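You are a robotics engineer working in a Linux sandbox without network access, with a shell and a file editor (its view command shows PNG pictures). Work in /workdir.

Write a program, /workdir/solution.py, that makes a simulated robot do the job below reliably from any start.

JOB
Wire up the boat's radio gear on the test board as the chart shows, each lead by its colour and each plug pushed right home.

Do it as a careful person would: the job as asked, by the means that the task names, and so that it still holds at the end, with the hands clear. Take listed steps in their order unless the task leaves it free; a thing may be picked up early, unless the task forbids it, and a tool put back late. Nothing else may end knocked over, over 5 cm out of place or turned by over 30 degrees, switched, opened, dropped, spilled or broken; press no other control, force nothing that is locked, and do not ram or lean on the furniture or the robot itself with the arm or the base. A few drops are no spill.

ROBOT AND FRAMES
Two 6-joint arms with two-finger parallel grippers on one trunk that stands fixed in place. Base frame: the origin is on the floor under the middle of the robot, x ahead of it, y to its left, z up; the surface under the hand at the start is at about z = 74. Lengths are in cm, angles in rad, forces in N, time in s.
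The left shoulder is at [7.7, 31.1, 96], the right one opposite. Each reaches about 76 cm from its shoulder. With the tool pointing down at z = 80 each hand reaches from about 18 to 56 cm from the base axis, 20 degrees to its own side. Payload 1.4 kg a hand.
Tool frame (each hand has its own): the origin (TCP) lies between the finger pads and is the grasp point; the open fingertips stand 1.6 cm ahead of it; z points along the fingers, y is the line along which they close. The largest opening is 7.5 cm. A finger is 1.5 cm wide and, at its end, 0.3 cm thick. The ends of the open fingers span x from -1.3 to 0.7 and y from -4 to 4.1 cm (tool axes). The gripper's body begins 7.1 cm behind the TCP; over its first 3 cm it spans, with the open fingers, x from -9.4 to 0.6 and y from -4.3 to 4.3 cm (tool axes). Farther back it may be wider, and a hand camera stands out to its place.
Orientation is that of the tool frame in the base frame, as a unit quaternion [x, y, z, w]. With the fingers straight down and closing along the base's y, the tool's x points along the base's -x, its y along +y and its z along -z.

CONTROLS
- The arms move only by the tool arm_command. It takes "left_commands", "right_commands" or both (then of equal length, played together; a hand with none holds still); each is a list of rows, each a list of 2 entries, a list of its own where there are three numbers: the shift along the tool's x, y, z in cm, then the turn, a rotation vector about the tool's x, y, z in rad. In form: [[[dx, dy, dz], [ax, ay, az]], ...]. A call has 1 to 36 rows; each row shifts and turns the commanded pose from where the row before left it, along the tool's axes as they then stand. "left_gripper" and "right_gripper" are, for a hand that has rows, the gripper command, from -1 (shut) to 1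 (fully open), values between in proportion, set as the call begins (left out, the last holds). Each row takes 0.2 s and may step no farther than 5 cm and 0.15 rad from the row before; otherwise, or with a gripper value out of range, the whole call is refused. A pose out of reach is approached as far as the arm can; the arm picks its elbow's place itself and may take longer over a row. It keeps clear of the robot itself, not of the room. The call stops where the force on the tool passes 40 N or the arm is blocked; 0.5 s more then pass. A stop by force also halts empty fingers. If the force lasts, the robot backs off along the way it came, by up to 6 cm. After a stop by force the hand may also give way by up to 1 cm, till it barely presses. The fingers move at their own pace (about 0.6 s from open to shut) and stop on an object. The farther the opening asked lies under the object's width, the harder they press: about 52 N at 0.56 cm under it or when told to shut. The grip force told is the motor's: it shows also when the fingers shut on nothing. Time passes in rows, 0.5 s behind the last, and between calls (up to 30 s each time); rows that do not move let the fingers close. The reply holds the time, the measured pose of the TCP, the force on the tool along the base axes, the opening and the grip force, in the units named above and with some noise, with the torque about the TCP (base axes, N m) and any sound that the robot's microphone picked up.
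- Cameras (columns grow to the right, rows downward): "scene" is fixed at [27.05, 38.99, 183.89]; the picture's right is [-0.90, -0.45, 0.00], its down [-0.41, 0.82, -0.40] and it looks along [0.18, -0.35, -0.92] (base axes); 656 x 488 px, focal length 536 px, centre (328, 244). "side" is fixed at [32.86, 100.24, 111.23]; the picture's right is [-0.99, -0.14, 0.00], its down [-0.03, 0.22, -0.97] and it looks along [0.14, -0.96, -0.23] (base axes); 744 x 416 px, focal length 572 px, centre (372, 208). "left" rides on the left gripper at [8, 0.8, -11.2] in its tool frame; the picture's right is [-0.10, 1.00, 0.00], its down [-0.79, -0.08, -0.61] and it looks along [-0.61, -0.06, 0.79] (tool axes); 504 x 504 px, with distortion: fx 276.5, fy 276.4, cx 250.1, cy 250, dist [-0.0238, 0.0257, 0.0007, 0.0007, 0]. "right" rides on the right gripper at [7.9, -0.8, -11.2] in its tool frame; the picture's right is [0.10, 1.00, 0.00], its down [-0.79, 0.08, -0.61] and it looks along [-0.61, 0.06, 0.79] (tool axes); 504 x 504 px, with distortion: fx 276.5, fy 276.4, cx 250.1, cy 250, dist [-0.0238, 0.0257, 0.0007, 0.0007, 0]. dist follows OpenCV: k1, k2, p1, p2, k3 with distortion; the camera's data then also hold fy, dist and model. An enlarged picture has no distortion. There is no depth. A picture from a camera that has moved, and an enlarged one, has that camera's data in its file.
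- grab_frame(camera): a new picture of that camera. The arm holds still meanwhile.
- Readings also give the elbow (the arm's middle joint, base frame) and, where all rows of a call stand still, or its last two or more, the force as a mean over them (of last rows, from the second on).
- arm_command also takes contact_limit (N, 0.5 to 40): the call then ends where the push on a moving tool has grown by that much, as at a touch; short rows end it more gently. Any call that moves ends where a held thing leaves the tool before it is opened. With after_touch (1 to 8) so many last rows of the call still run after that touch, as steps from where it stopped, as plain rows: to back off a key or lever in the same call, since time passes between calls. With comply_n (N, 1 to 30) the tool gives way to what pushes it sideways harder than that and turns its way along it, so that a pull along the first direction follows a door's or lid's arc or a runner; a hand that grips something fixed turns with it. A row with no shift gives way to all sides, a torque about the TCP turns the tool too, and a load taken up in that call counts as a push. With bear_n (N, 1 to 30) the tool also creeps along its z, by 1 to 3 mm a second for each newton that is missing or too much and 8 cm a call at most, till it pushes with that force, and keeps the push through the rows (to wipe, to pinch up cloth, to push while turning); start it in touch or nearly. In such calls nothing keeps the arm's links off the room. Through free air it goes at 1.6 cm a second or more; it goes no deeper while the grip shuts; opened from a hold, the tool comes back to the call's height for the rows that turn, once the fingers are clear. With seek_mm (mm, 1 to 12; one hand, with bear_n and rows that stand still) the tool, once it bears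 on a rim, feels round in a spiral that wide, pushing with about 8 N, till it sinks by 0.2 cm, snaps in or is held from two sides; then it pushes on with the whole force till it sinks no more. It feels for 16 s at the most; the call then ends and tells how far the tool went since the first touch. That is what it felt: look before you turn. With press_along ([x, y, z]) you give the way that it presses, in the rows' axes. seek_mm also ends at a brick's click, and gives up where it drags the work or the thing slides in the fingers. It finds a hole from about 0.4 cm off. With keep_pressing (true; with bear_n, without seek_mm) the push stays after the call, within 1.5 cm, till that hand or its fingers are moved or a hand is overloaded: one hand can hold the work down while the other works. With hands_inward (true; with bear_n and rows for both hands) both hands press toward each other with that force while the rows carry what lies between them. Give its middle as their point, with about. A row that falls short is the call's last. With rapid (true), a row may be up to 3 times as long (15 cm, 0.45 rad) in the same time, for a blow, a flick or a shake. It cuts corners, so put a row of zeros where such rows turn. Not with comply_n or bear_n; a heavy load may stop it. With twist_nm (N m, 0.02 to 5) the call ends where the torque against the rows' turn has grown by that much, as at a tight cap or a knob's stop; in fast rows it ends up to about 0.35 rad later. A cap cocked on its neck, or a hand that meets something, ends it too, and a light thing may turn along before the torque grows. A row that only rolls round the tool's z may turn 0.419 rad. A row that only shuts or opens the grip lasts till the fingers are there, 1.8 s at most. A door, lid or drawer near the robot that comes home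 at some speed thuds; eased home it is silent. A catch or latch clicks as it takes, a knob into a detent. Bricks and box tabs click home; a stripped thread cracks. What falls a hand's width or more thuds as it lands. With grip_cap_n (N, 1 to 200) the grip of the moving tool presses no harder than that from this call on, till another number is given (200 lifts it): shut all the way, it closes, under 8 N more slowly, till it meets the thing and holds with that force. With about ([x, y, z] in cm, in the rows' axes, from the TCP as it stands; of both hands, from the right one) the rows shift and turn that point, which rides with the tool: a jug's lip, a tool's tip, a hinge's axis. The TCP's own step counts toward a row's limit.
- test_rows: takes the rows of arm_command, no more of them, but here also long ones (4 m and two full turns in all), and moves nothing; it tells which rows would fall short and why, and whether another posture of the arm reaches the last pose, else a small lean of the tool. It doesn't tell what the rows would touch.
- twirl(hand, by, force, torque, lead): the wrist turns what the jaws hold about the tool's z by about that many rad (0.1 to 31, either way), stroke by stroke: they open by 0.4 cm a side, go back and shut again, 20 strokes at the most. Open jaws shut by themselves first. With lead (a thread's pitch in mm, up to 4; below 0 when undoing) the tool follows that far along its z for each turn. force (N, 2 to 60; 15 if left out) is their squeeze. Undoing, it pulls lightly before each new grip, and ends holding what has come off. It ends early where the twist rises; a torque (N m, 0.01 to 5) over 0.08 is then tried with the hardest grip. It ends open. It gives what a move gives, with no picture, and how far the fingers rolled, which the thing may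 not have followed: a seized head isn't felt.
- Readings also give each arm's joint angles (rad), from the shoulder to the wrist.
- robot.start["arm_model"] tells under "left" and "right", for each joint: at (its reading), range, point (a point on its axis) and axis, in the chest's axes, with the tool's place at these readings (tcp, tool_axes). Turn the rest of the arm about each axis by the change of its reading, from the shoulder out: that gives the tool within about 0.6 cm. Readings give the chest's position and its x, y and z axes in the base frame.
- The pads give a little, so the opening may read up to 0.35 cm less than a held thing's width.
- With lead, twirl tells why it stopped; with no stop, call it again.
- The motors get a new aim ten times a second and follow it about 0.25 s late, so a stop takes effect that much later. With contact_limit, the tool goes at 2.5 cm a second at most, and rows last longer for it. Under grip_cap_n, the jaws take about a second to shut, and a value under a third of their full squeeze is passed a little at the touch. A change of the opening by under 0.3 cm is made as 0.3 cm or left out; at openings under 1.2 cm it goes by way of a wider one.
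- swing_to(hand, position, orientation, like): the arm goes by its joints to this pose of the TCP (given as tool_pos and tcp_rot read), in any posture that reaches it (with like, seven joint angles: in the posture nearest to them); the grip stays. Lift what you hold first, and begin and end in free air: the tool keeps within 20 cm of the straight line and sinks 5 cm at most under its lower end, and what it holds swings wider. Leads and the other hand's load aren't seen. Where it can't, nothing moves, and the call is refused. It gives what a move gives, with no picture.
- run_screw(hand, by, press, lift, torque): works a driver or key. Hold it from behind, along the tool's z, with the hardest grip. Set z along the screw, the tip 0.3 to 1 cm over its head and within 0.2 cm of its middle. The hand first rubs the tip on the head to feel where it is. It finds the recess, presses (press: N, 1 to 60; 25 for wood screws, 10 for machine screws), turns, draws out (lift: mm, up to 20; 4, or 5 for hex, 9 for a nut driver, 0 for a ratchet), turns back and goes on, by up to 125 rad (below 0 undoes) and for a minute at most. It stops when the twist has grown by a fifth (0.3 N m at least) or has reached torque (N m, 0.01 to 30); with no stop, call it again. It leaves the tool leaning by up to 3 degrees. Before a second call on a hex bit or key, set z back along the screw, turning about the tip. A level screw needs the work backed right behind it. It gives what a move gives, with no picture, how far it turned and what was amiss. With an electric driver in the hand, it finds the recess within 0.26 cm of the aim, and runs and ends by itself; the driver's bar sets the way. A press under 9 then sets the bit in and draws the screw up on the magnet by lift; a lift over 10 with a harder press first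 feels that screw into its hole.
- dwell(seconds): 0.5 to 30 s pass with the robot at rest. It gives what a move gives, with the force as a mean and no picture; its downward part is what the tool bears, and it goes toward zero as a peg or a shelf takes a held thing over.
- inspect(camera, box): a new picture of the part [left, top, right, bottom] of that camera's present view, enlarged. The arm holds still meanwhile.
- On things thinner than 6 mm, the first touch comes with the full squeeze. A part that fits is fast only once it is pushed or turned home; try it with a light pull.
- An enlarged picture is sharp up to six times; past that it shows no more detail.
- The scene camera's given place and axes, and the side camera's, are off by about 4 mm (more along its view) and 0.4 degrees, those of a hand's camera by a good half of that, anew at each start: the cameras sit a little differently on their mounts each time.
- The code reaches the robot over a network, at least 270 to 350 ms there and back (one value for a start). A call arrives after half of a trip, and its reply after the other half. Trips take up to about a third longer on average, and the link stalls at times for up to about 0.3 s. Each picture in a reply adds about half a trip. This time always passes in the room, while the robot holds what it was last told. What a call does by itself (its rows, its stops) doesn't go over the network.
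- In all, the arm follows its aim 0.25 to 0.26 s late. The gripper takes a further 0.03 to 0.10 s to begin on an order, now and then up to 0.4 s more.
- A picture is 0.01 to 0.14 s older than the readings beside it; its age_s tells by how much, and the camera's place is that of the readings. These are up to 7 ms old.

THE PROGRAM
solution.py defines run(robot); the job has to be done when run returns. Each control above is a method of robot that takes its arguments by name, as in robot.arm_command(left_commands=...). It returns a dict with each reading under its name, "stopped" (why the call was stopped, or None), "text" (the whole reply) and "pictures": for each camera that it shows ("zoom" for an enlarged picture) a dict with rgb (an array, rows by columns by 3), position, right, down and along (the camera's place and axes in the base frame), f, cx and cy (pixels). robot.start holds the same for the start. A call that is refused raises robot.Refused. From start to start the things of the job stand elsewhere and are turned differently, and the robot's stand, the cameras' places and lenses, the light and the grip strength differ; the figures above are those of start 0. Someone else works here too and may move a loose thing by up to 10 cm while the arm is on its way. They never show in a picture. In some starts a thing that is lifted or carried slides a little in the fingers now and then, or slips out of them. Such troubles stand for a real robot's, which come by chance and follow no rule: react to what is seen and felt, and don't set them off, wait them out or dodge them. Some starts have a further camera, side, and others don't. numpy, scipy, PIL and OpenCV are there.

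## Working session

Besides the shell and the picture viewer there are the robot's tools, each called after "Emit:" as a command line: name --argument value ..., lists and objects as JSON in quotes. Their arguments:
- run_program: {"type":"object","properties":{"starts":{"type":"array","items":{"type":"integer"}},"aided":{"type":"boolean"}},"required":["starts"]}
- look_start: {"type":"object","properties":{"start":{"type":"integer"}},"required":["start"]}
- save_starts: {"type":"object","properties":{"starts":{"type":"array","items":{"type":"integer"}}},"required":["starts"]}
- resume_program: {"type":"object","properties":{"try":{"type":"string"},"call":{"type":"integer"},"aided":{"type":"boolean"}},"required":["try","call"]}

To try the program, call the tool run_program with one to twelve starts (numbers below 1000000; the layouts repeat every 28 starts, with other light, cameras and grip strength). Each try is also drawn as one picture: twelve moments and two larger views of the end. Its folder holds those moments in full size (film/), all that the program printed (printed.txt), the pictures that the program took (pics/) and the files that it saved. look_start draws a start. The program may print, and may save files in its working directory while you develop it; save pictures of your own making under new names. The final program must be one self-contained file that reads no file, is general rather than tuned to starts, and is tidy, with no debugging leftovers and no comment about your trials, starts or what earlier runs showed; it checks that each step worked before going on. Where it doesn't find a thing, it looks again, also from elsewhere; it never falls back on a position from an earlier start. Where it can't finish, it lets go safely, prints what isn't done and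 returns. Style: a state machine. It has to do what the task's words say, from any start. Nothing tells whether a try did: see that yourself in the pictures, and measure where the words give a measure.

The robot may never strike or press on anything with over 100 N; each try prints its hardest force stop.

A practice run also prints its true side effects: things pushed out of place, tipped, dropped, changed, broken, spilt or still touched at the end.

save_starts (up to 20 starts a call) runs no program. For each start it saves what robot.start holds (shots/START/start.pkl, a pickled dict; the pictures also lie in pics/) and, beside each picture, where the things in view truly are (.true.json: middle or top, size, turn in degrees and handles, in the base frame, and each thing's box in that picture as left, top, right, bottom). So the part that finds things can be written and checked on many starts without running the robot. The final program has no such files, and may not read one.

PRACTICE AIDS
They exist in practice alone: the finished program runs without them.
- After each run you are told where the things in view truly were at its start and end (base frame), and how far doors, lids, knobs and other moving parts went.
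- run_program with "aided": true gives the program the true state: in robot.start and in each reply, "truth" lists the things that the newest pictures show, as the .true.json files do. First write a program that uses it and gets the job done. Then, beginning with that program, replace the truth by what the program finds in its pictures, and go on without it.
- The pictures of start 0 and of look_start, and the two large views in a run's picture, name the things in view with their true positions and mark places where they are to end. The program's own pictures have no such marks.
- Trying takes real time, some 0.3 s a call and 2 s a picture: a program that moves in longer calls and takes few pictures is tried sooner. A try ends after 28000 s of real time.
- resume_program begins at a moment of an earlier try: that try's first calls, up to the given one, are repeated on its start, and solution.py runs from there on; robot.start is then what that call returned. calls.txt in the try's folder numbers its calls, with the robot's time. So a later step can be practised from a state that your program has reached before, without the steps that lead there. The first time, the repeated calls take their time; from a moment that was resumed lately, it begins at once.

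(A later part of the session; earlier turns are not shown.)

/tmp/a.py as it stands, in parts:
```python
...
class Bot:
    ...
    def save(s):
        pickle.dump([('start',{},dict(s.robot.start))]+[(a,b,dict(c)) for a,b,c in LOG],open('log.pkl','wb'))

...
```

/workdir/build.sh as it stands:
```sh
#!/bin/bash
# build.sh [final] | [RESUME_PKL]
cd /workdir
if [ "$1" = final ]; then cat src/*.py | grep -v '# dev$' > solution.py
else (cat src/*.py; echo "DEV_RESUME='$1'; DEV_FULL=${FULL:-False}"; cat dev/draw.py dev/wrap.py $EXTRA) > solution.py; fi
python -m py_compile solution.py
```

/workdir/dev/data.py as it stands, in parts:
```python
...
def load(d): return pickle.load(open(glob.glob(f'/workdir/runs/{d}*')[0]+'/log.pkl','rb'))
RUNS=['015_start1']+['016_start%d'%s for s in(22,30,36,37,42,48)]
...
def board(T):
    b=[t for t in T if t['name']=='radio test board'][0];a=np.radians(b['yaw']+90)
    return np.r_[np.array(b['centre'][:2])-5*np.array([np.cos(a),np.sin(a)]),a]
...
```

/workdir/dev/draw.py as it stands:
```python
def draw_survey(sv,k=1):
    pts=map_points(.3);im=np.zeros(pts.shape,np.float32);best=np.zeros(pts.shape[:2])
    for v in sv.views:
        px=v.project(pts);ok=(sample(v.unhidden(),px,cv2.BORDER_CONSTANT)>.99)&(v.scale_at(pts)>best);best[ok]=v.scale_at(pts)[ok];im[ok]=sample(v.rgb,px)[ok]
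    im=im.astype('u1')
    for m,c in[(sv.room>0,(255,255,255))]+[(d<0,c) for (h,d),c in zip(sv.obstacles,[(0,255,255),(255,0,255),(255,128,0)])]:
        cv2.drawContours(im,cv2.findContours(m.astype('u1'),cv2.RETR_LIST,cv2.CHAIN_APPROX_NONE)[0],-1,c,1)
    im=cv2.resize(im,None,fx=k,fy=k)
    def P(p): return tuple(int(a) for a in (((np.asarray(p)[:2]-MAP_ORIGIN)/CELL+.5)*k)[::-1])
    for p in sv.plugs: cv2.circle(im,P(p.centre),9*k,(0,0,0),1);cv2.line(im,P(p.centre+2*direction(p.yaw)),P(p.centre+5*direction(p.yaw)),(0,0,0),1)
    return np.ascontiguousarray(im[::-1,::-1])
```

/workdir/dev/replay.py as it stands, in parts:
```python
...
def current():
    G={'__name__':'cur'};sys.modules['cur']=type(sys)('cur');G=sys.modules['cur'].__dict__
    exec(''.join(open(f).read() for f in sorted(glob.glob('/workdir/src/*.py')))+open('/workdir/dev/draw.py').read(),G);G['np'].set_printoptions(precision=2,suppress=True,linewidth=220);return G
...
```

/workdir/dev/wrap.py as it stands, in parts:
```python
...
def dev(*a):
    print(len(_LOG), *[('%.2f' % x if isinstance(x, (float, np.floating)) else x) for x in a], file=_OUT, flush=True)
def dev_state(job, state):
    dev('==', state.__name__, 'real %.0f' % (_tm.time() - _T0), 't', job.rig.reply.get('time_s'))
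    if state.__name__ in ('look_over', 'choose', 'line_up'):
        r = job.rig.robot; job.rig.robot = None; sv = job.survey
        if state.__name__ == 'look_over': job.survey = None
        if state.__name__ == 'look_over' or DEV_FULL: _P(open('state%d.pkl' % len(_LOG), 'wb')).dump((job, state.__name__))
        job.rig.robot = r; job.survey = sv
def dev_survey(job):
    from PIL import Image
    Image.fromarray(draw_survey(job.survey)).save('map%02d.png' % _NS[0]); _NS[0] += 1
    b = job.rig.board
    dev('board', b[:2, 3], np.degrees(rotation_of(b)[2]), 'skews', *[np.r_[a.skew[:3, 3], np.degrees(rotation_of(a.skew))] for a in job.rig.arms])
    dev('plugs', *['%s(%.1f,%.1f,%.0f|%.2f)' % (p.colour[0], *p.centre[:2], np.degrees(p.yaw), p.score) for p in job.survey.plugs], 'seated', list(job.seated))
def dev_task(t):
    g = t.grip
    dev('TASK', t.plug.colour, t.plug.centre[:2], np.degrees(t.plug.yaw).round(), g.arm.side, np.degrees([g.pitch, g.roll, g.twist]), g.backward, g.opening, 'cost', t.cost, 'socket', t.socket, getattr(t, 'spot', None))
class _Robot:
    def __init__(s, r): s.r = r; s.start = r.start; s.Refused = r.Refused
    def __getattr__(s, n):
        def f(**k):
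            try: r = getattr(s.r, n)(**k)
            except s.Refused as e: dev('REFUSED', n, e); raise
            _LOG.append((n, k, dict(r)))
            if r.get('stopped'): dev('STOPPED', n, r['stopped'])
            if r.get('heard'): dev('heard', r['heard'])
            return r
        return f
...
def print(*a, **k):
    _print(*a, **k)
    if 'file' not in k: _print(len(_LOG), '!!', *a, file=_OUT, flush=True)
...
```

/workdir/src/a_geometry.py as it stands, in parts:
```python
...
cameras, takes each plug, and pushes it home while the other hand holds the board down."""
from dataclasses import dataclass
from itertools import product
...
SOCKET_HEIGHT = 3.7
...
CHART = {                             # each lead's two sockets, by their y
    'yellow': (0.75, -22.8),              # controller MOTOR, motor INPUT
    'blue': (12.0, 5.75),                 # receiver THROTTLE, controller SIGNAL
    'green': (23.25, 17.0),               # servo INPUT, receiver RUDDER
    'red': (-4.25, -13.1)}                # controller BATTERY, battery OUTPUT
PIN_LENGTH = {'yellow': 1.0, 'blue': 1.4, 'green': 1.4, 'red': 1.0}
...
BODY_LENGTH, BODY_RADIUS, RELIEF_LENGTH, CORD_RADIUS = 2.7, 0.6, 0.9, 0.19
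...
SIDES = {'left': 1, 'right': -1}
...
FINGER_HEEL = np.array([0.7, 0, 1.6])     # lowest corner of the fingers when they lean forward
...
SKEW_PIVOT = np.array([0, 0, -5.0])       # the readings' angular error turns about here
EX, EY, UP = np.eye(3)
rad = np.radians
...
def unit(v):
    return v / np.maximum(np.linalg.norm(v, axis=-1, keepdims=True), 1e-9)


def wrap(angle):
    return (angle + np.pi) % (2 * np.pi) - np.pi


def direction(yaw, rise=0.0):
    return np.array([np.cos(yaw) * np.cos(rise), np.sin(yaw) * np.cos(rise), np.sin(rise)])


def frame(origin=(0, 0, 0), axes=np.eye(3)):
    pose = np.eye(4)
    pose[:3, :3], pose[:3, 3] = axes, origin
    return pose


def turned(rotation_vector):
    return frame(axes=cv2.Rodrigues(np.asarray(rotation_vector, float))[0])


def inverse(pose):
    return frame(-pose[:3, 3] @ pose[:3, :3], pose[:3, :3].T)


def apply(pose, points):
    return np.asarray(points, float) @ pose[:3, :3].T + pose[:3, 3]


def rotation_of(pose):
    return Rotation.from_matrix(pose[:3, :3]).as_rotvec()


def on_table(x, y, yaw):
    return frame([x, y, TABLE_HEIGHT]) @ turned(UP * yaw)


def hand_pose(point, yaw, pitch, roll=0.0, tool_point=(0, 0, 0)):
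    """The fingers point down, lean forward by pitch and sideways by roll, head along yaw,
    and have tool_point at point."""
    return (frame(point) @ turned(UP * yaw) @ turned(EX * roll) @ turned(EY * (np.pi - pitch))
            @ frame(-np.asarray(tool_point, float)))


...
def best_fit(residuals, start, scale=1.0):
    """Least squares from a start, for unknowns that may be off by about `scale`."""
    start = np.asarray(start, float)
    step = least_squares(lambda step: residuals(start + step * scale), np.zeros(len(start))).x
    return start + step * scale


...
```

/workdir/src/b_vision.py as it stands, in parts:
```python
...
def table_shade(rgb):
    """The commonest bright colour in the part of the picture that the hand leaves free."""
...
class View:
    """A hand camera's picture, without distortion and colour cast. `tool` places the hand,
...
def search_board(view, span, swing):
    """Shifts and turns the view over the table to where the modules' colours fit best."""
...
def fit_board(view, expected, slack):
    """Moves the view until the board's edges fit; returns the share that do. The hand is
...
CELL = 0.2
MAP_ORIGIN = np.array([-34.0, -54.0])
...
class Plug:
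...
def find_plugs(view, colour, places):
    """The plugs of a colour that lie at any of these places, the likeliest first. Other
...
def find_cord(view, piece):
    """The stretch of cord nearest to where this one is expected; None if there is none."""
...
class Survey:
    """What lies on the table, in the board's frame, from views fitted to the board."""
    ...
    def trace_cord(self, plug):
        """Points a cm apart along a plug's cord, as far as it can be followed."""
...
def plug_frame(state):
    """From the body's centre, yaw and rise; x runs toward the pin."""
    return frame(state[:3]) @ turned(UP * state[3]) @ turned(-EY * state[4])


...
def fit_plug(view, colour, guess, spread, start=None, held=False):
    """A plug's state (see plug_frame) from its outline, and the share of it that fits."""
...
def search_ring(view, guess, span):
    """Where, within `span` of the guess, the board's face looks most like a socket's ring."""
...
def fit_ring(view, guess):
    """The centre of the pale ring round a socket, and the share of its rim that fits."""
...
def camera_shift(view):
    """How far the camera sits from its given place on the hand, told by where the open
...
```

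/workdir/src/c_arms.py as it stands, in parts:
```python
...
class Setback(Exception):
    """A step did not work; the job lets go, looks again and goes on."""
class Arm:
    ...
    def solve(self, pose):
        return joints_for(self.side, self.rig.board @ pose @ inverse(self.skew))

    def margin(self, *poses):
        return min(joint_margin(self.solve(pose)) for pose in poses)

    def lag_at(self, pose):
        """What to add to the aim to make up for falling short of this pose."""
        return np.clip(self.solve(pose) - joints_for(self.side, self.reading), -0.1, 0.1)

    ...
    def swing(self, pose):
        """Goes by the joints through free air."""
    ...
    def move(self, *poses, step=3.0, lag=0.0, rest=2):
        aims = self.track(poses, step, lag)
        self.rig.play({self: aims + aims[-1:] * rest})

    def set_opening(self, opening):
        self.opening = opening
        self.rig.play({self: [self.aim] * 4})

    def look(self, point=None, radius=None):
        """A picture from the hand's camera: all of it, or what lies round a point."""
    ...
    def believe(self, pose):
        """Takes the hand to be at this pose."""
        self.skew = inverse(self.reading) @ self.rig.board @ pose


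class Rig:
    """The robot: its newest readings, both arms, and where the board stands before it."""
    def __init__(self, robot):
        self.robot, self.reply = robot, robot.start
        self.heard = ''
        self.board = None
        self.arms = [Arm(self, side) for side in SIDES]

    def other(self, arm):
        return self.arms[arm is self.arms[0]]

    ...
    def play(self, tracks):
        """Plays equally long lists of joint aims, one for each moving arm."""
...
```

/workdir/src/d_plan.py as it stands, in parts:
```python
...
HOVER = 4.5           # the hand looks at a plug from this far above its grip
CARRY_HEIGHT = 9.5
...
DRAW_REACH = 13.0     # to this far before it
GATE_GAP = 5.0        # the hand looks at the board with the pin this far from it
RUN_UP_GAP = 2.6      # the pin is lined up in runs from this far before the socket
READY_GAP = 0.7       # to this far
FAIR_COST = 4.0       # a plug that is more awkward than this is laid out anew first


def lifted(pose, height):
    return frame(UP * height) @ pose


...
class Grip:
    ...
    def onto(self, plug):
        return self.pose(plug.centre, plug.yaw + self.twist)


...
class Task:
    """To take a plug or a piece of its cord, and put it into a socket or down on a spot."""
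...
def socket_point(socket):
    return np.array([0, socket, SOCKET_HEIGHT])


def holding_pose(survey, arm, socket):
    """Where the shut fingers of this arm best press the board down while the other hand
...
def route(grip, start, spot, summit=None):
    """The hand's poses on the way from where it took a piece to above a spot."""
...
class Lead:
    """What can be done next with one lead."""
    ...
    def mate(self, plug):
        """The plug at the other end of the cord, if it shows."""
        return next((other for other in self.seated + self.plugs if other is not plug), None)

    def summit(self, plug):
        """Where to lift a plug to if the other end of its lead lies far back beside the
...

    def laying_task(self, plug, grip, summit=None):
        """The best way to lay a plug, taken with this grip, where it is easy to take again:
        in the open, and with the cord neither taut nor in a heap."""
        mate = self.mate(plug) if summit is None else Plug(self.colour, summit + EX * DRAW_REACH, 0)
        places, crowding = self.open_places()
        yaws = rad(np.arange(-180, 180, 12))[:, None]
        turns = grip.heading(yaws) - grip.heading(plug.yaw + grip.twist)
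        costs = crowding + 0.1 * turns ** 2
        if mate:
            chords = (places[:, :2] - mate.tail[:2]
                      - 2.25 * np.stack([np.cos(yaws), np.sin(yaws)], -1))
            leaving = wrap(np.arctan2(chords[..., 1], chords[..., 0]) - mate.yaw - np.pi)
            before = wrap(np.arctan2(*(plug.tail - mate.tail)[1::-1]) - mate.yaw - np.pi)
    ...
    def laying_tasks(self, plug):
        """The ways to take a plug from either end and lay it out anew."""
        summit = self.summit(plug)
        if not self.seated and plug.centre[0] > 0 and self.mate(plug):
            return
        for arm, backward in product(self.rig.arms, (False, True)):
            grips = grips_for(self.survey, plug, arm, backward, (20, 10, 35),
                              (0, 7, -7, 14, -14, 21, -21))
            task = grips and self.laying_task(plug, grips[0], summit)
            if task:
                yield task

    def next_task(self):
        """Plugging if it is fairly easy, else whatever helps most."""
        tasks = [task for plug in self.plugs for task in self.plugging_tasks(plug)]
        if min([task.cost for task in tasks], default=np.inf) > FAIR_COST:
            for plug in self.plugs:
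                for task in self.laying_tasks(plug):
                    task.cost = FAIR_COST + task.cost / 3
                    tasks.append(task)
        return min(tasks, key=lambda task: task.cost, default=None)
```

```bash
cd /workdir && python - <<'E'
p='src/d_plan.py';s=open(p).read()
s=s.replace('''FAIR_COST = 4.0       # a plug that is more awkward than this is laid out anew first
''','')
s=s.replace('''    def next_task(self):
        """Plugging if it is fairly easy, else whatever helps most."""''','''    def next_task(self, fair_cost):
        """Plugging if it costs no more than is fair, else whatever helps most."""''')
s=s.replace('FAIR_COST','fair_cost')
open(p,'w').write(s)
E
cat > src/e_job.py <<'E'
# ---------------------------------------------------------------------------- the job
LOOKOUTS = [(-21, 24, 27), (-21, 15, 29), (-17, 31, 29), (-24, 9, 30)]      # of the left hand
MOST_ROUNDS = 45
FAIR_COST = 4.0       # a plug that is more awkward to take than this is laid out anew first
PUSH_FORCES = (21, 27, 33)
HOLD_FORCE = 20
AIM_OFFSETS = [(0, 0.15), (0, 0.4), (0, -0.1), (0.3, 0.15), (-0.3, 0.15)]   # y and z


class Job:
    """The state machine. Each state is a method that returns the next state."""

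    def __init__(self, robot):
        self.rig = Rig(robot)
        self.seated = {}          # socket: colour of the plug that is home in it
        self.survey = None
        self.task = None
        self.carrying = False
        self.hold = None          # the held plug's frame in the hand's
        self.holding = None       # the pose of the hand that steadies the board
        self.socket = None        # where the socket was last sighted
        self.lag = 0.0
        self.misses = 0           # of the held plug
        self.stumbles = 0         # since the last look over the table
        self.blind_looks = 0      # that showed nothing to do, in a row
        self.rounds = 0
        self.efforts = dict.fromkeys(CHART, 0)    # tasks since a lead's last plug went home

    def run(self, state=None):
        state = state or self.look_over
        while state:
            dev_state(self, state)  # dev
            try:
                state = state()
            except Setback as setback:
                print(f'{state.__name__}: {setback}')
                self.stumbles += 1
                state = (None if state == self.finish else
                         self.recover if self.stumbles < 6 else self.finish)
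        self.report()

    def report(self):
        missing = [f'{colour} ({sum(socket not in self.seated for socket in sockets)} not home)'
                   for colour, sockets in CHART.items() if not set(sockets) <= set(self.seated)]
        print('Not done: ' + ', '.join(missing) if missing else 'All eight plugs are home.')

    @property
    def arm(self):
        return self.task.grip.arm

    @property
    def helper(self):
        return self.rig.other(self.arm)

    # ------------------------------------------------------------------------ looking
    def park(self, arm):
        arm.swing(inverse(self.rig.board) @ hand_pose([28, SIDES[arm.side] * 36, 101], 0, rad(15)))

    def view_of_board(self, arm):
        view = arm.look()
        expected = view.tool
        share = fit_board(view, expected, 1) if self.survey else 0
        if share < 0.65:
            view.tool = expected
            search_board(view, 16, 0.35)
            share = fit_board(view, view.tool, 3)
        dev('view', arm.side, share)  # dev
        if share < 0.55:
            raise Setback('the board does not show')
        return view

    def look_over(self):
        """Looks at the board and the table with both hands."""
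        rig = self.rig
        x, y, z = LOOKOUTS[(self.blind_looks + max(0, self.stumbles - 1)) % len(LOOKOUTS)]
        for arm in sorted(rig.arms, key=lambda arm: SIDES[arm.side] * arm.pose[1, 3]):
            arm.swing(hand_pose([x, y * SIDES[arm.side], z], 0, rad(15)))
            arm.opening = 0
        rig.play({arm: [arm.aim] * 4 for arm in rig.arms})
        views = [self.view_of_board(arm) for arm in rig.arms]

        def misfit(place):
            skews = [inverse(arm.reading) @ on_table(*place) @ view.tool
                     for arm, view in zip(rig.arms, views)]
            return np.concatenate([np.r_[(apply(skew, SKEW_PIVOT) - SKEW_PIVOT) / 0.5,
                                         rotation_of(skew) / 0.05] for skew in skews])

        rig.board = on_table(*best_fit(misfit, [*rig.board[:2, 3], 0]))
        for arm, view in zip(rig.arms, views):
            arm.believe(view.tool)
        self.survey = Survey(views, self.seated)
        self.seated, self.stumbles, self.task = dict(self.survey.seated), 0, None
        dev_survey(self)  # dev
        return self.choose

    def choose(self):
        """Picks the next task, lead by lead; a lead that gives trouble waits for the others."""
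        self.rounds += 1
        if len(self.seated) == 2 * len(CHART) or self.rounds > MOST_ROUNDS:
            return self.finish
        for colour in sorted(CHART, key=lambda colour: self.efforts[colour] // 4):
            if not set(CHART[colour]) <= set(self.seated):
                self.task = Lead(self.survey, self.rig, colour).next_task(
                    FAIR_COST + 1.5 * self.efforts[colour])
                if self.task:
                    dev_task(self.task)  # dev
                    self.efforts[colour] += 1
                    self.blind_looks = 0
                    return self.take
        self.blind_looks += 1
        return self.look_over if self.blind_looks < 2 * len(LOOKOUTS) else self.finish

    # ------------------------------------------------------------------------ taking
    def find_below(self):
        """Where the piece lies that the hand hovers over."""
        arm, piece = self.arm, self.task.piece
        view = arm.look(piece.centre + UP * 0.8, 6)
        shift = camera_shift(view) if len(arm.camera_shifts) < 5 else None
        dev('camera shift', shift)  # dev
        if shift is not None:
            before = np.median(arm.camera_shifts, 0) if arm.camera_shifts else 0
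            arm.camera_shifts.append(before + shift)
            view.mount = frame(np.median(arm.camera_shifts, 0) - before) @ view.mount
        if self.task.by_cord:
            found = find_cord(view, piece)
            if found:
                return found
            raise Setback(f'the {piece.colour} cord is not where it was')
        offsets = np.arange(-2.6, 2.7, 0.2)
        places = piece.centre + np.array([[x, y, 0] for x in offsets for y in offsets])
        for found in find_plugs(view, piece.colour, places):
            if abs(wrap(found.yaw - piece.yaw)) < 0.6:
                state, share = fit_plug(view, piece.colour, np.r_[found.centre, found.yaw, 0],
                                        np.array([1, 1, 0.3, 0.3, 0.05]))
                dev('hover', found.score, state[:3] - piece.centre, np.degrees([wrap(state[3] - piece.yaw), state[4]]), share)  # dev
                if share > 0.35:
                    return Plug(piece.colour, state[:3], state[3])
        raise Setback(f'the {piece.colour} plug is not where it was')

    def take(self):
        arm, grip = self.arm, self.task.grip
        self.park(self.helper)
        goal = grip.onto(self.task.piece)
        arm.swing(lifted(goal, 16))
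        arm.opening = grip.opening
        arm.move(lifted(goal, HOVER + 2))
        self.lag = arm.lag_at(lifted(goal, HOVER + 2))
        arm.move(lifted(goal, HOVER), step=1, lag=self.lag)
        self.task.piece = self.find_below()
        goal = grip.onto(self.task.piece)
        if arm.margin(goal) < 0:
            raise Setback('the hand cannot turn to the plug')
        for _ in range(4):
            arm.move(lifted(goal, HOVER), lifted(goal, 1.8), step=1, lag=self.lag)
            self.lag = self.lag + arm.lag_at(lifted(goal, 1.8))
            dev('above', arm.pose[:3, 3] - lifted(goal, 1.8)[:3, 3])  # dev
            if np.linalg.norm((arm.pose - lifted(goal, 1.8))[:3, 3]) < 0.3:
                break
        arm.move(lifted(goal, -0.6), step=0.5, lag=self.lag)
        dev('down', arm.pose[:3, 3] - goal[:3, 3], self.rig.reply[arm.side + '_contact_force'])  # dev
        arm.set_opening(0)
        dev('shut', arm.pose[:3, 3] - goal[:3, 3], arm.width)  # dev
        self.carrying = True
        arm.move(lifted(goal, 4), step=1.5, lag=self.lag)
        least, most = (0.1, 0.7) if self.task.by_cord else (0.85, 1.6)
        if not least < arm.width < most:
            raise Setback(f'the fingers have not got it (opening {arm.width} cm)')
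        if self.task.spot:
            return self.lay_down
        self.hold = inverse(grip.pose(np.zeros(3), 0))
        self.check_hold()
        return self.carry

    def check_hold(self, view=None):
        """Measures how the plug sits in the fingers, and whether it can be plugged so."""
        arm, grip = self.arm, self.task.grip
        if not 0.85 < arm.width < 1.3:
            raise Setback(f'the fingers do not hold the plug alone (opening {arm.width} cm)')
        view = view or arm.look(apply(arm.pose @ self.hold, EX * 0.3), 2.1)
        pose, view.tool = view.tool, grip.pose(np.zeros(3), 0)
        last = view.tool @ self.hold
        start = np.r_[last[:3, 3], np.arctan2(last[1, 0], last[0, 0]), np.arcsin(last[2, 0])]
        state, share = fit_plug(view, self.task.piece.colour, np.zeros(5),
                                np.array([0.5, 0.15, 0.08, 0.08, 0.15]), start, held=True)
        dev('hold', state[:3], np.degrees(state[3:]), share, arm.width)  # dev
        self.hold, view.tool = inverse(view.tool) @ plug_frame(state), pose
        if share < 0.35 or not (-0.65 < state[0] < 1.0 and -0.15 < state[4] < 0.33):
            raise Setback('the plug sits badly in the fingers')

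    def lay_down(self):
        """Carries what the hand holds to its spot, and lets go of it on the table."""
        arm, task = self.arm, self.task
        poses = route(task.grip, task.piece, task.spot, task.summit)
        if task.summit is not None:  # dev
            arm.move(*poses[:2], step=2.5, rest=5)  # dev
            dev_peek(self)  # dev
            poses = poses[1:]  # dev
        arm.move(*poses, step=2.5)
        goal, lag = task.grip.pose(task.spot.centre, task.spot.yaw), arm.lag_at(poses[-1])
        arm.move(lifted(goal, 1.5), lifted(goal, -0.4), step=(1.5, 0.5), lag=lag)
        dev('laid', arm.pose[:3, 3] - goal[:3, 3], arm.width)  # dev
        arm.set_opening(2.8)
        self.carrying = False
        arm.move(lifted(goal, 3), lifted(goal, 15), step=(1, 3), lag=lag, rest=0)
        return self.look_over

    # ------------------------------------------------------------------------ plugging
    @property
    def pin(self):
        """The tip of the held plug's pin, in the hand's frame."""
        return apply(self.hold, EX * (BODY_LENGTH / 2 + PIN_LENGTH[self.task.piece.colour]))

    def facing(self, point):
        """The hand's pose that has the pin's tip at a point and square to the board."""
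        upright = hand_pose(np.zeros(3), 0, self.task.grip.pitch)
        axis = upright[:3, :3] @ self.hold[:3, 0]
        return frame(point) @ turned(np.cross(axis, EX)) @ upright @ frame(-self.pin)

    def carry(self):
        arm = self.arm
        gate = self.facing([-GATE_GAP, self.task.socket, CARRY_HEIGHT])
        high = lifted(arm.pose, CARRY_HEIGHT - apply(arm.pose, self.pin)[2])
        arm.move(high, frame(EX * min(0, -8 - high[0, 3])) @ high, gate, rest=3)
        return self.sight_board

    def sight_board(self):
        view = self.arm.look()
        share = fit_board(view, view.tool, 0.5)
        dev('gate', share, view.tool[:3, 3] - self.arm.pose[:3, 3], np.degrees(rotation_of(view.tool @ inverse(self.arm.pose))))  # dev
        if share < 0.35:
            raise Setback('the board is not where it was')
        self.arm.believe(view.tool)
        self.check_hold()
        return self.steady_board

    def steady_board(self):
        """Sets the other hand's shut fingers on the board."""
        helper = self.helper
        self.holding = holding_pose(self.survey, helper, self.task.socket)
        helper.swing(lifted(self.holding, 11))
        helper.move(lifted(self.holding, 4), step=2)
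        helper.move(lifted(self.holding, -0.7), step=1, lag=helper.lag_at(lifted(self.holding, 4)))
        dev('holder', apply(helper.pose, FINGER_HEEL) - apply(self.holding, FINGER_HEEL), apply(self.holding, FINGER_HEEL))  # dev
        self.socket, self.lag, self.misses = socket_point(self.task.socket), 0.0, 0
        return self.approach

    def pin_offset(self):
        return apply(self.arm.pose, self.pin) - self.socket

    def sight_socket(self, span):
        """Measures the plug in the fingers and the socket's ring in one picture."""
        view = self.arm.look(self.socket - EX * 2.0, 2.2 + span)
        self.check_hold(view)
        centre, share = fit_ring(view, search_ring(view, self.socket, span) if span else self.socket)
        dev('ring', centre - socket_point(self.task.socket), share)  # dev
        if share > (0.5 if span else 0.25):
            self.socket = centre
        return share

    def approach(self):
        for span in (0.9, 0.9, 1.4):
            goal = self.facing(self.socket - EX * RUN_UP_GAP)
            self.arm.move(frame(-EX * 1.5) @ goal, goal, step=(1.5, 0.5), lag=self.lag)
            self.lag = self.lag + self.arm.lag_at(goal)
            dev('first', self.pin_offset())  # dev
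            if self.sight_socket(span) > 0.5:
                return self.line_up
        raise Setback('the socket does not show')

    @property
    def target(self):
        return self.socket + np.r_[0, AIM_OFFSETS[self.misses]]

    def line_up(self):
        """Runs the pin up to the socket, again and again, until it comes to rest before it."""
        arm, sighted = self.arm, False
        for run in range(10):
            goal = self.facing(self.target - EX * READY_GAP)
            arm.move(frame(EX * (READY_GAP - RUN_UP_GAP)) @ goal, goal, step=(0.7, 0.3), lag=self.lag)
            self.lag = self.lag + arm.lag_at(goal) * (0.9 if run < 2 else 0.6)
            if not sighted and np.linalg.norm((apply(arm.pose, self.pin) - self.target)[1:]) < 0.3:
                self.sight_socket(0)
                sighted = True
            error = apply(arm.pose, self.pin) - self.target
            dev('run', error)  # dev
            if sighted and np.linalg.norm(error[1:]) < 0.12 + 0.015 * run:
                return self.push_home
        raise Setback('the pin does not come to rest before its socket')

    def push_home(self):
        """Pushes, harder each time, while the other hand bears on the board, till it snaps."""
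        arm, helper, colour = self.arm, self.helper, self.task.piece.colour
        ready = self.facing(self.target - EX * READY_GAP)
        goal = self.facing(self.target + EX * 0.6)
        inside = arm.aim + arm.solve(goal) - arm.solve(ready)
        steadying = helper.aim
        heading = unit(self.holding[:3, 2] * [1, 1, 0])
        press = helper.push(self.holding, FINGER_HEEL, HOLD_FORCE * (-UP - 0.2 * heading - 0.1 * EX))
        rows = np.arange(30)
        for force in PUSH_FORCES:
            self.rig.heard = ''
            push = arm.push(goal, self.pin, (EX - 0.12 * UP) * force)
            self.rig.play({
                helper: [steadying + press * share
                         for share in np.interp(rows, (3, 10, 23, 28), (0, 1, 1, 0))],
                arm: [inside + (arm.aim - inside) * outside + push * share for outside, share in
                      zip(np.interp(rows, (-1, 6), (1, 0)),
                          np.interp(rows, (6, 10, 18, 22, 27), (0, 0.2, 1, 1, 0)))]})
            dev('push', force, self.pin_offset(), self.rig.heard, apply(helper.pose, FINGER_HEEL) - apply(self.holding, FINGER_HEEL))  # dev
            if 'snap' in self.rig.heard or 'click' in self.rig.heard:
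                self.seated[self.task.socket], self.efforts[colour] = colour, 0
                return self.let_go
            if self.pin_offset()[0] < 0.2:
                break
        self.misses += 1
        if self.misses == len(AIM_OFFSETS):
            raise Setback(f'the {colour} plug does not go home')
        return self.approach

    def let_go(self):
        arm, pose = self.arm, self.arm.pose
        arm.move(pose, lag=self.lag, rest=0)
        arm.set_opening(2.6)
        self.carrying = False
        arm.move(frame([-0.6, 0, 3]) @ pose, frame([-4, 0, 15]) @ pose, step=(1, 3), lag=self.lag,
                 rest=0)
        self.helper.move(lifted(self.holding, 11), rest=0)
        self.holding = None
        return self.look_over

    # ------------------------------------------------------------------------ setbacks
    def back_off(self, arm, height):
        """Draws a hand back from the board's face, and lifts it."""
        pose = arm.pose
        if -7 < pose[0, 3] < 0.5 and abs(pose[1, 3]) < 27 and pose[2, 3] < SOCKET_HEIGHT + 3:
            pose = frame(EX * (-7 - pose[0, 3])) @ pose
        arm.move(pose, lifted(pose, max(0, height - pose[2, 3])), step=(1, 2.5))

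    def recover(self):
        """Brings the hands clear; what a hand still holds is laid down in the open."""
        task = self.task
        self.carrying = self.carrying and self.arm.width > 0.1 and self.stumbles < 4
        if self.carrying:
            self.back_off(self.arm, 6)
        elif task:
            self.arm.set_opening(2.8)
            self.back_off(self.arm, 16)
        if self.holding is not None:
            self.holding = None
            self.back_off(self.helper, 18)
        if not self.carrying:
            return self.look_over
        grip = replace(task.grip, twist=0.0)
        held = self.arm.pose @ inverse(grip.pose(np.zeros(3), 0))
        piece = Plug(task.piece.colour, np.r_[held[:2, 3], BODY_RADIUS],
                     np.arctan2(held[1, 0], held[0, 0]))
        plan = None if task.by_cord or self.stumbles > 1 else Lead(
            self.survey, self.rig, piece.colour).laying_task(piece, grip, task.piece)
        back = replace(task.piece, yaw=task.piece.yaw + task.grip.twist)
        self.task = Task(piece, grip, 0, spot=plan.spot if plan else back, by_cord=task.by_cord)
        dev_task(self.task)  # dev
        return self.lay_down

    def finish(self):
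        for arm in self.rig.arms:
            if arm.width > 0.1:
                arm.set_opening(2.8)
            self.back_off(arm, 16)
            self.park(arm)


def run(robot):
    Job(robot).run()


E
python - <<'E'
p='/workdir/src/a_geometry.py';s=open(p).read()
s=s.replace('import dataclass','import dataclass, replace');open(p,'w').write(s)
p='/workdir/src/c_arms.py';s=open(p).read()
s=s.replace("self.board = None","self.board = on_table(50, -5, 0)      # a first guess, to aim the cameras by");open(p,'w').write(s)
p='/workdir/src/d_plan.py';s=open(p).read()
s=s.replace('''        """The plug at the other end of the cord, if it shows."""
        return next((other for other in self.seated + self.plugs if other is not plug), None)''','''        """The plug at the other end of the cord, if it shows."""
        return next((other for other in self.seated + self.plugs
                     if np.linalg.norm(other.centre - plug.centre) > 2.7), None)''')
s=s.replace('''    def laying_task(self, plug, grip, summit=None):''','''    def laying_task(self, plug, grip, mate, summit=None):''')
s=s.replace('''        mate = self.mate(plug) if summit is None else Plug(self.colour, summit + EX * DRAW_REACH, 0)
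        places''','''        places''')
s=s.replace('''        summit = self.summit(plug)
        if not self.seated and plug.centre[0] > 0 and self.mate(plug):
            return
''','''        summit, mate = self.summit(plug), self.mate(plug)
        if summit is not None:
            mate = Plug(self.colour, (summit + EX * DRAW_REACH) * [1, 1, 0], 0)
        elif not self.seated and plug.centre[0] > 0 and mate:
            return
''')
s=s.replace("self.laying_task(plug, grips[0], summit)","self.laying_task(plug, grips[0], mate, summit)")
open(p,'w').write(s)
p='/workdir/src/e_job.py';s=open(p).read()
s=s.replace('''        plan = None if task.by_cord or self.stumbles > 1 else Lead(
            self.survey, self.rig, piece.colour).laying_task(piece, grip, task.piece)
''','''        lead = Lead(self.survey, self.rig, piece.colour)
        plan = (not task.by_cord and self.stumbles == 1
                and lead.laying_task(piece, grip, lead.mate(task.piece)))
''')
open(p,'w').write(s)
p='/workdir/dev/wrap.py';s=open(p).read()
s=s.replace("getattr(t, 'spot', None))","t.spot and ('spot', t.spot.centre[:2], round(np.degrees(t.spot.yaw))), t.summit, t.by_cord)")
s=s.replace("t.plug.","t.piece.")
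s=s.replace("class _Robot:","""def dev_peek(job):
    if not DEV_PEEK: return
    for c in ('scene', 'side'):
        if c in job.rig.robot.start['pictures']:
            r = job.rig.robot.grab_frame(camera=c)
            dev('peek', *['%s%s%.0f' % (t['name'][0], apply(inverse(job.rig.board), t['centre']), t['yaw'] + 90) for t in r.get('truth', []) if t['name'] == job.task.piece.colour + ' plug'])
class _Robot:""")
s=s.replace("""        if state.__name__ == 'look_over': job.survey = None
""","""        if state.__name__ == 'look_over' and sv: job.survey = True
""")
open(p,'w').write(s)
p='/workdir/build.sh';s=open(p).read()
s=s.replace('DEV_FULL=${FULL:-False}','DEV_FULL=${FULL:-False}; DEV_PEEK=${PEEK:-False}');open(p,'w').write(s)
E
cat > dev/plan1.py <<'E'
"""plan on the surveys stored in the first exploratory runs"""
import sys,time,types;sys.path.insert(0,'/workdir/dev')
from replay import *
from data import *
G=current();G['dev']=lambda *a:None;globals().update({k:v for k,v in G.items() if not k.startswith('__')})
def rd(r,h): return frame(r[h+'_tool_pos'],Rotation.from_quat(r[h+'_tcp_rot']).as_matrix())
def cam(p): return frame(p['position'],np.stack([p['right'],p['down'],p['along']],1))
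def show(t):
    if not t: return None
    g=t.grip;return '%s %s %.0f %s %s back=%d op %.1f cost %.1f sock %s'%(t.piece.colour,t.piece.centre[:2],np.degrees(t.piece.yaw),g.arm.side,np.degrees([g.pitch,g.roll,g.twist]),g.backward,g.opening,t.cost,t.socket)+(' spot %s %.0f summit %s'%(t.spot.centre[:2],np.degrees(t.spot.yaw),t.summit) if t.spot else '')
ims=[]
for d in RUNS[:6]:
    V,T=views(d);S=load(d)[0][2];vs=[]
    for i,h,pic,r in V[:3]:
        tool=rd(r,h);mount=inverse(rd(S,h))@cam(S['pictures'][h]);B0=on_table(49,-5,0)
        v=View(pic,mount,inverse(B0)@tool,r[h+'_grip_width'],table_shade(pic['rgb']))
        search_board(v,16,.3);s=fit_board(v,v.tool,3);vs.append(v)
    sv=Survey(vs,{});print(d,board(T),[(p.colour[0],round(p.score,2)) for p in sv.plugs]);im=draw_survey(sv)
    rig=Rig(types.SimpleNamespace(start=S));rig.board=on_table(*board(T))
    P=lambda p:tuple(int(a) for a in (539-(p[1]-MAP_ORIGIN[1])/CELL,279-(p[0]-MAP_ORIGIN[0])/CELL))
    for c in CHART:
        t0=time.time();L=Lead(sv,rig,c);t=L.next_task(4);print('  ',show(t),'%.1fs'%(time.time()-t0))
        if L.plugs:
            for q in sv.trace_cord(min(L.plugs,key=lambda p:p.centre[0])): cv2.circle(im,P(q),1,(255,255,255),-1)
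        if t and t.spot: cv2.arrowedLine(im,P(t.spot.tail),P(t.spot.centre+2.5*direction(t.spot.yaw)),(0,160,0) if c=='green' else (200,0,0),2,tipLength=.3)
    ims.append(im)
from PIL import Image
Image.fromarray(np.vstack([np.hstack(ims[i:i+3]) for i in(0,3)])).save('/workdir/v/t.png')
E
./build.sh && python dev/plan1.py
```

```text
015_start1 [53.06 -3.28  0.16] [('y', np.float64(1.3)), ('y', np.float64(1.25)), ('b', np.float64(1.28)), ('b', np.float64(1.24)), ('g', np.float64(1.27)), ('r', np.float64(1.3)), ('r', np.float64(1.17))]
   yellow [-12.2 -15.2] -90 right [35.  0. 12.] back=0 op 3.2 cost 0.4 sock -22.8 0.5s
   blue [-5.2 27.8] 78 left [ 35.   0. -12.] back=0 op 3.2 cost 1.9 sock 12.0 0.4s
   green [-10.8  37.6] 162 left [20.  7. 12.] back=1 op 2.4 cost 4.8 sock None spot [-15.8   3.4] -132 summit [-20.   31.2  30. ] 0.5s
   red [-22.  -26.8] 162 right [20.  0.  0.] back=1 op 3.2 cost 4.0 sock None spot [-15.8  -6.4] 96 summit [-20.   -34.97  30.  ] 0.6s
016_start22 [51.28 -9.93 -0.17] [('y', np.float64(1.3)), ('y', np.float64(1.3)), ('b', np.float64(1.3)), ('b', np.float64(1.23)), ('g', np.float64(1.3)), ('r', np.float64(1.27))]
   yellow [-14.  -25.8] -78 right [35.  0.  0.] back=0 op 3.2 cost 0.0 sock -22.8 0.5s
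   blue [-11.4  16.4] 96 right [35.  0.  0.] back=0 op 3.2 cost 1.1 sock 5.75 0.5s
   green [-15.6  22. ] -162 left [20.  0.  0.] back=1 op 3.2 cost 4.0 sock None spot [-14.4   2. ] -120 summit [-20.    29.38  30.  ] 2.6s
   red [ -4.  -29.8] -168 right [20.  0.  0.] back=1 op 3.2 cost 4.2 sock None spot [-10.2 -14.8] -60 summit [-20.   -29.92  30.  ] 0.7s
016_start30 [ 48.1  -15.87   0.03] [('y', np.float64(1.3)), ('y', np.float64(1.29)), ('b', np.float64(1.3)), ('b', np.float64(1.25)), ('g', np.float64(1.3)), ('r', np.float64(1.27)), ('r', np.float64(1.0))]
   yellow [-18.8 -15.8] -54 right [35.  0.  0.] back=0 op 3.2 cost 0.1 sock -22.8 0.5s
   blue [-21.  14.] 114 right [35.  0.  0.] back=0 op 3.2 cost 0.8 sock 5.75 0.5s
   green [-6.2 33.2] 174 left [ 35.   7. -12.] back=1 op 3.2 cost 5.0 sock None spot [-15.8  20.2] 36 summit [-20.    30.22  30.  ] 2.5s
   red [-13.2 -38.2] -168 right [20.  0.  0.] back=1 op 3.2 cost 4.1 sock None spot [ -7.4 -23.2] -96 summit [-20.   -35.01  30.  ] 0.6s
016_start36 [46.98 -6.03 -0.17] [('y', np.float64(1.3)), ('y', np.float64(1.3)), ('b', np.float64(1.26)), ('b', np.float64(1.25)), ('g', np.float64(1.25)), ('g', np.float64(1.05)), ('r', np.float64(1.28))]
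   yellow [-11.4 -16.6] -72 right [35.  0. 12.] back=0 op 3.2 cost 0.7 sock -22.8 0.5s
   blue [-21.6  15. ] 102 right [35.  0.  0.] back=0 op 3.2 cost 1.5 sock 5.75 0.5s
   green [-14.4  24.2] -168 left [20.  0.  0.] back=1 op 3.2 cost 4.0 sock None spot [-10.2   2. ] -108 summit [-20.    30.38  30.  ] 2.6s
   red [ -6.2 -33.4] -168 right [20.  0.  0.] back=1 op 3.2 cost 4.2 sock None spot [-10.2 -41.4] -96 summit [-20.   -33.71  30.  ] 0.7s
016_start37 [48.14 -6.01  0.12] [('y', np.float64(1.3)), ('y', np.float64(1.3)), ('b', np.float64(1.29)), ('b', np.float64(1.29)), ('g', np.float64(1.29)), ('r', np.float64(1.28))]
   yellow [ -8.8 -14.4] -96 right [35.  0. 12.] back=0 op 3.2 cost 0.5 sock -22.8 0.5s
   blue [-4.6 17.4] 72 right [35.  0.  0.] back=0 op 3.2 cost 1.0 sock 5.75 0.5s
   green [-10.8  29. ] -180 left [20.  0.  0.] back=1 op 3.2 cost 4.1 sock None spot [-17.2   3.4] -144 summit [-20.    31.33  30.  ] 3.2s
   red [-12.2 -32. ] -174 right [20.  0.  0.] back=1 op 3.2 cost 4.1 sock None spot [-17.2  -3.6] 108 summit [-20.   -32.28  30.  ] 0.6s
016_start42 [ 50.49 -12.85  -0.19] [('y', np.float64(1.28)), ('y', np.float64(1.07)), ('b', np.float64(1.29)), ('b', np.float64(1.27)), ('g', np.float64(1.3)), ('g', np.float64(1.23)), ('r', np.float64(1.26))]
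   yellow [ -9.  -30.4] -78 right [35.  0.  0.] back=0 op 3.2 cost 0.1 sock -22.8 0.5s
   blue [-11.  17.] 96 right [35.  0.  0.] back=0 op 3.2 cost 1.2 sock 5.75 0.5s
   green [-18.2  23.8] -168 left [20.  0.  0.] back=1 op 3.2 cost 4.1 sock None spot [-15.8   2. ] -120 summit [-20.    28.03  30.  ] 3.4s
   red [ -1.  -42.4] -150 right [20.  0.  0.] back=1 op 3.2 cost 4.1 sock None spot [ -6. -26.] -84 summit [-20.   -35.27  30.  ] 0.5s
```

View /workdir/v/t.png

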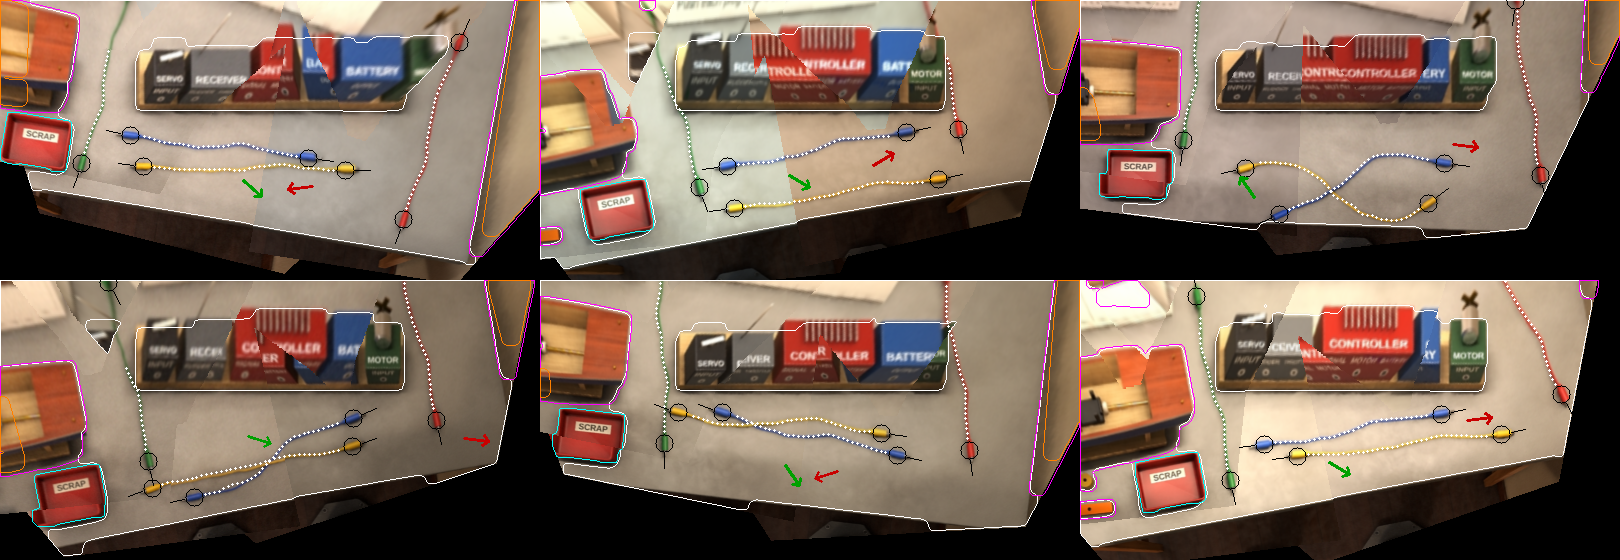

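```bash
cd /workdir && cat > dev/x_gr.py <<'E'
_ch = Job.choose
def _choose(self):
    self.efforts['yellow'] = self.efforts['blue'] = 8
    if self.rounds >= 6: return self.finish
    return _ch(self)
_choose.__name__ = 'choose'
Job.choose = _choose
E
PEEK=True EXTRA=dev/x_gr.py ./build.sh
```

```text
(no output)
```

Emit:
run_program --starts '[23]' --aided true

```text
start 23: the program ran to its end; ended at 278 s after 143 calls; force stops 0; side effects: none; picture: runs/020_start23/film.png
truly, at the start (base frame, cm): green lead middle [54.6, 15.6, 74.2]; green plug middle [36.3, 16.3, 74.6], turned 88.0 degrees; green plug middle [72.9, 14.9, 74.6], turned -92.0 degrees; blue lead middle [42.2, -17.3, 74.2]; blue plug middle [43.0, 1.0, 74.6], turned -2.0 degrees; blue plug middle [41.4, -35.6, 74.6], turned 178.0 degrees; yellow lead middle [36.4, -20.2, 74.2]; yellow plug middle [38.0, 0.4, 74.6], turned -4.0 degrees; yellow plug middle [34.9, -40.7, 74.6], turned 176.0 degrees; red lead middle [52.9, -44.6, 74.2]; red plug middle [34.9, -46.5, 74.6], turned 96.0 degrees; red plug middle [70.9, -42.9, 74.6], turned -84.0 degrees; radio test board middle [52.9, -14.7, 80.2], turned -86.0 degrees; scrap tray middle [38.5, 26.0, 75.4], turned -90.0 degrees
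truly, at the end (base frame, cm): green lead middle [34.6, -3.4, 74.8]; green plug middle [40.1, -14.9, 74.7], turned -88.0 degrees; green plug middle [42.1, 11.9, 74.6], turned 140.0 degrees; blue lead middle [42.2, -17.3, 74.2]; blue plug middle [43.0, 1.0, 74.6], turned -2.0 degrees; blue plug middle [41.4, -35.6, 74.6], turned 178.0 degrees; yellow lead middle [36.0, -20.4, 74.2]; yellow plug middle [38.0, 0.0, 74.6], turned -7.0 degrees; yellow plug middle [34.6, -41.0, 74.6], turned 179.0 degrees; red lead middle [33.5, -44.6, 75.0]; red plug middle [38.4, -54.7, 74.6], turned -111.0 degrees; red plug middle [39.8, -48.4, 74.6], turned -177.0 degrees; motor clamp middle [36.8, 42.0, 74.5], turned -95.0 degrees; scrap tray middle [38.5, 26.0, 75.4], turned -90.0 degrees; thumb nut middle [42.3, 42.0, 74.8], turned 0.0 degrees; launch hull middle [52.0, 40.0, 79.0], turned -90.0 degrees
take: the plug sits badly in the fingers
take: the plug sits badly in the fingers
approach: the socket does not show
Not done: yellow (2 not home), blue (2 not home), green (2 not home), red (2 not home)
```

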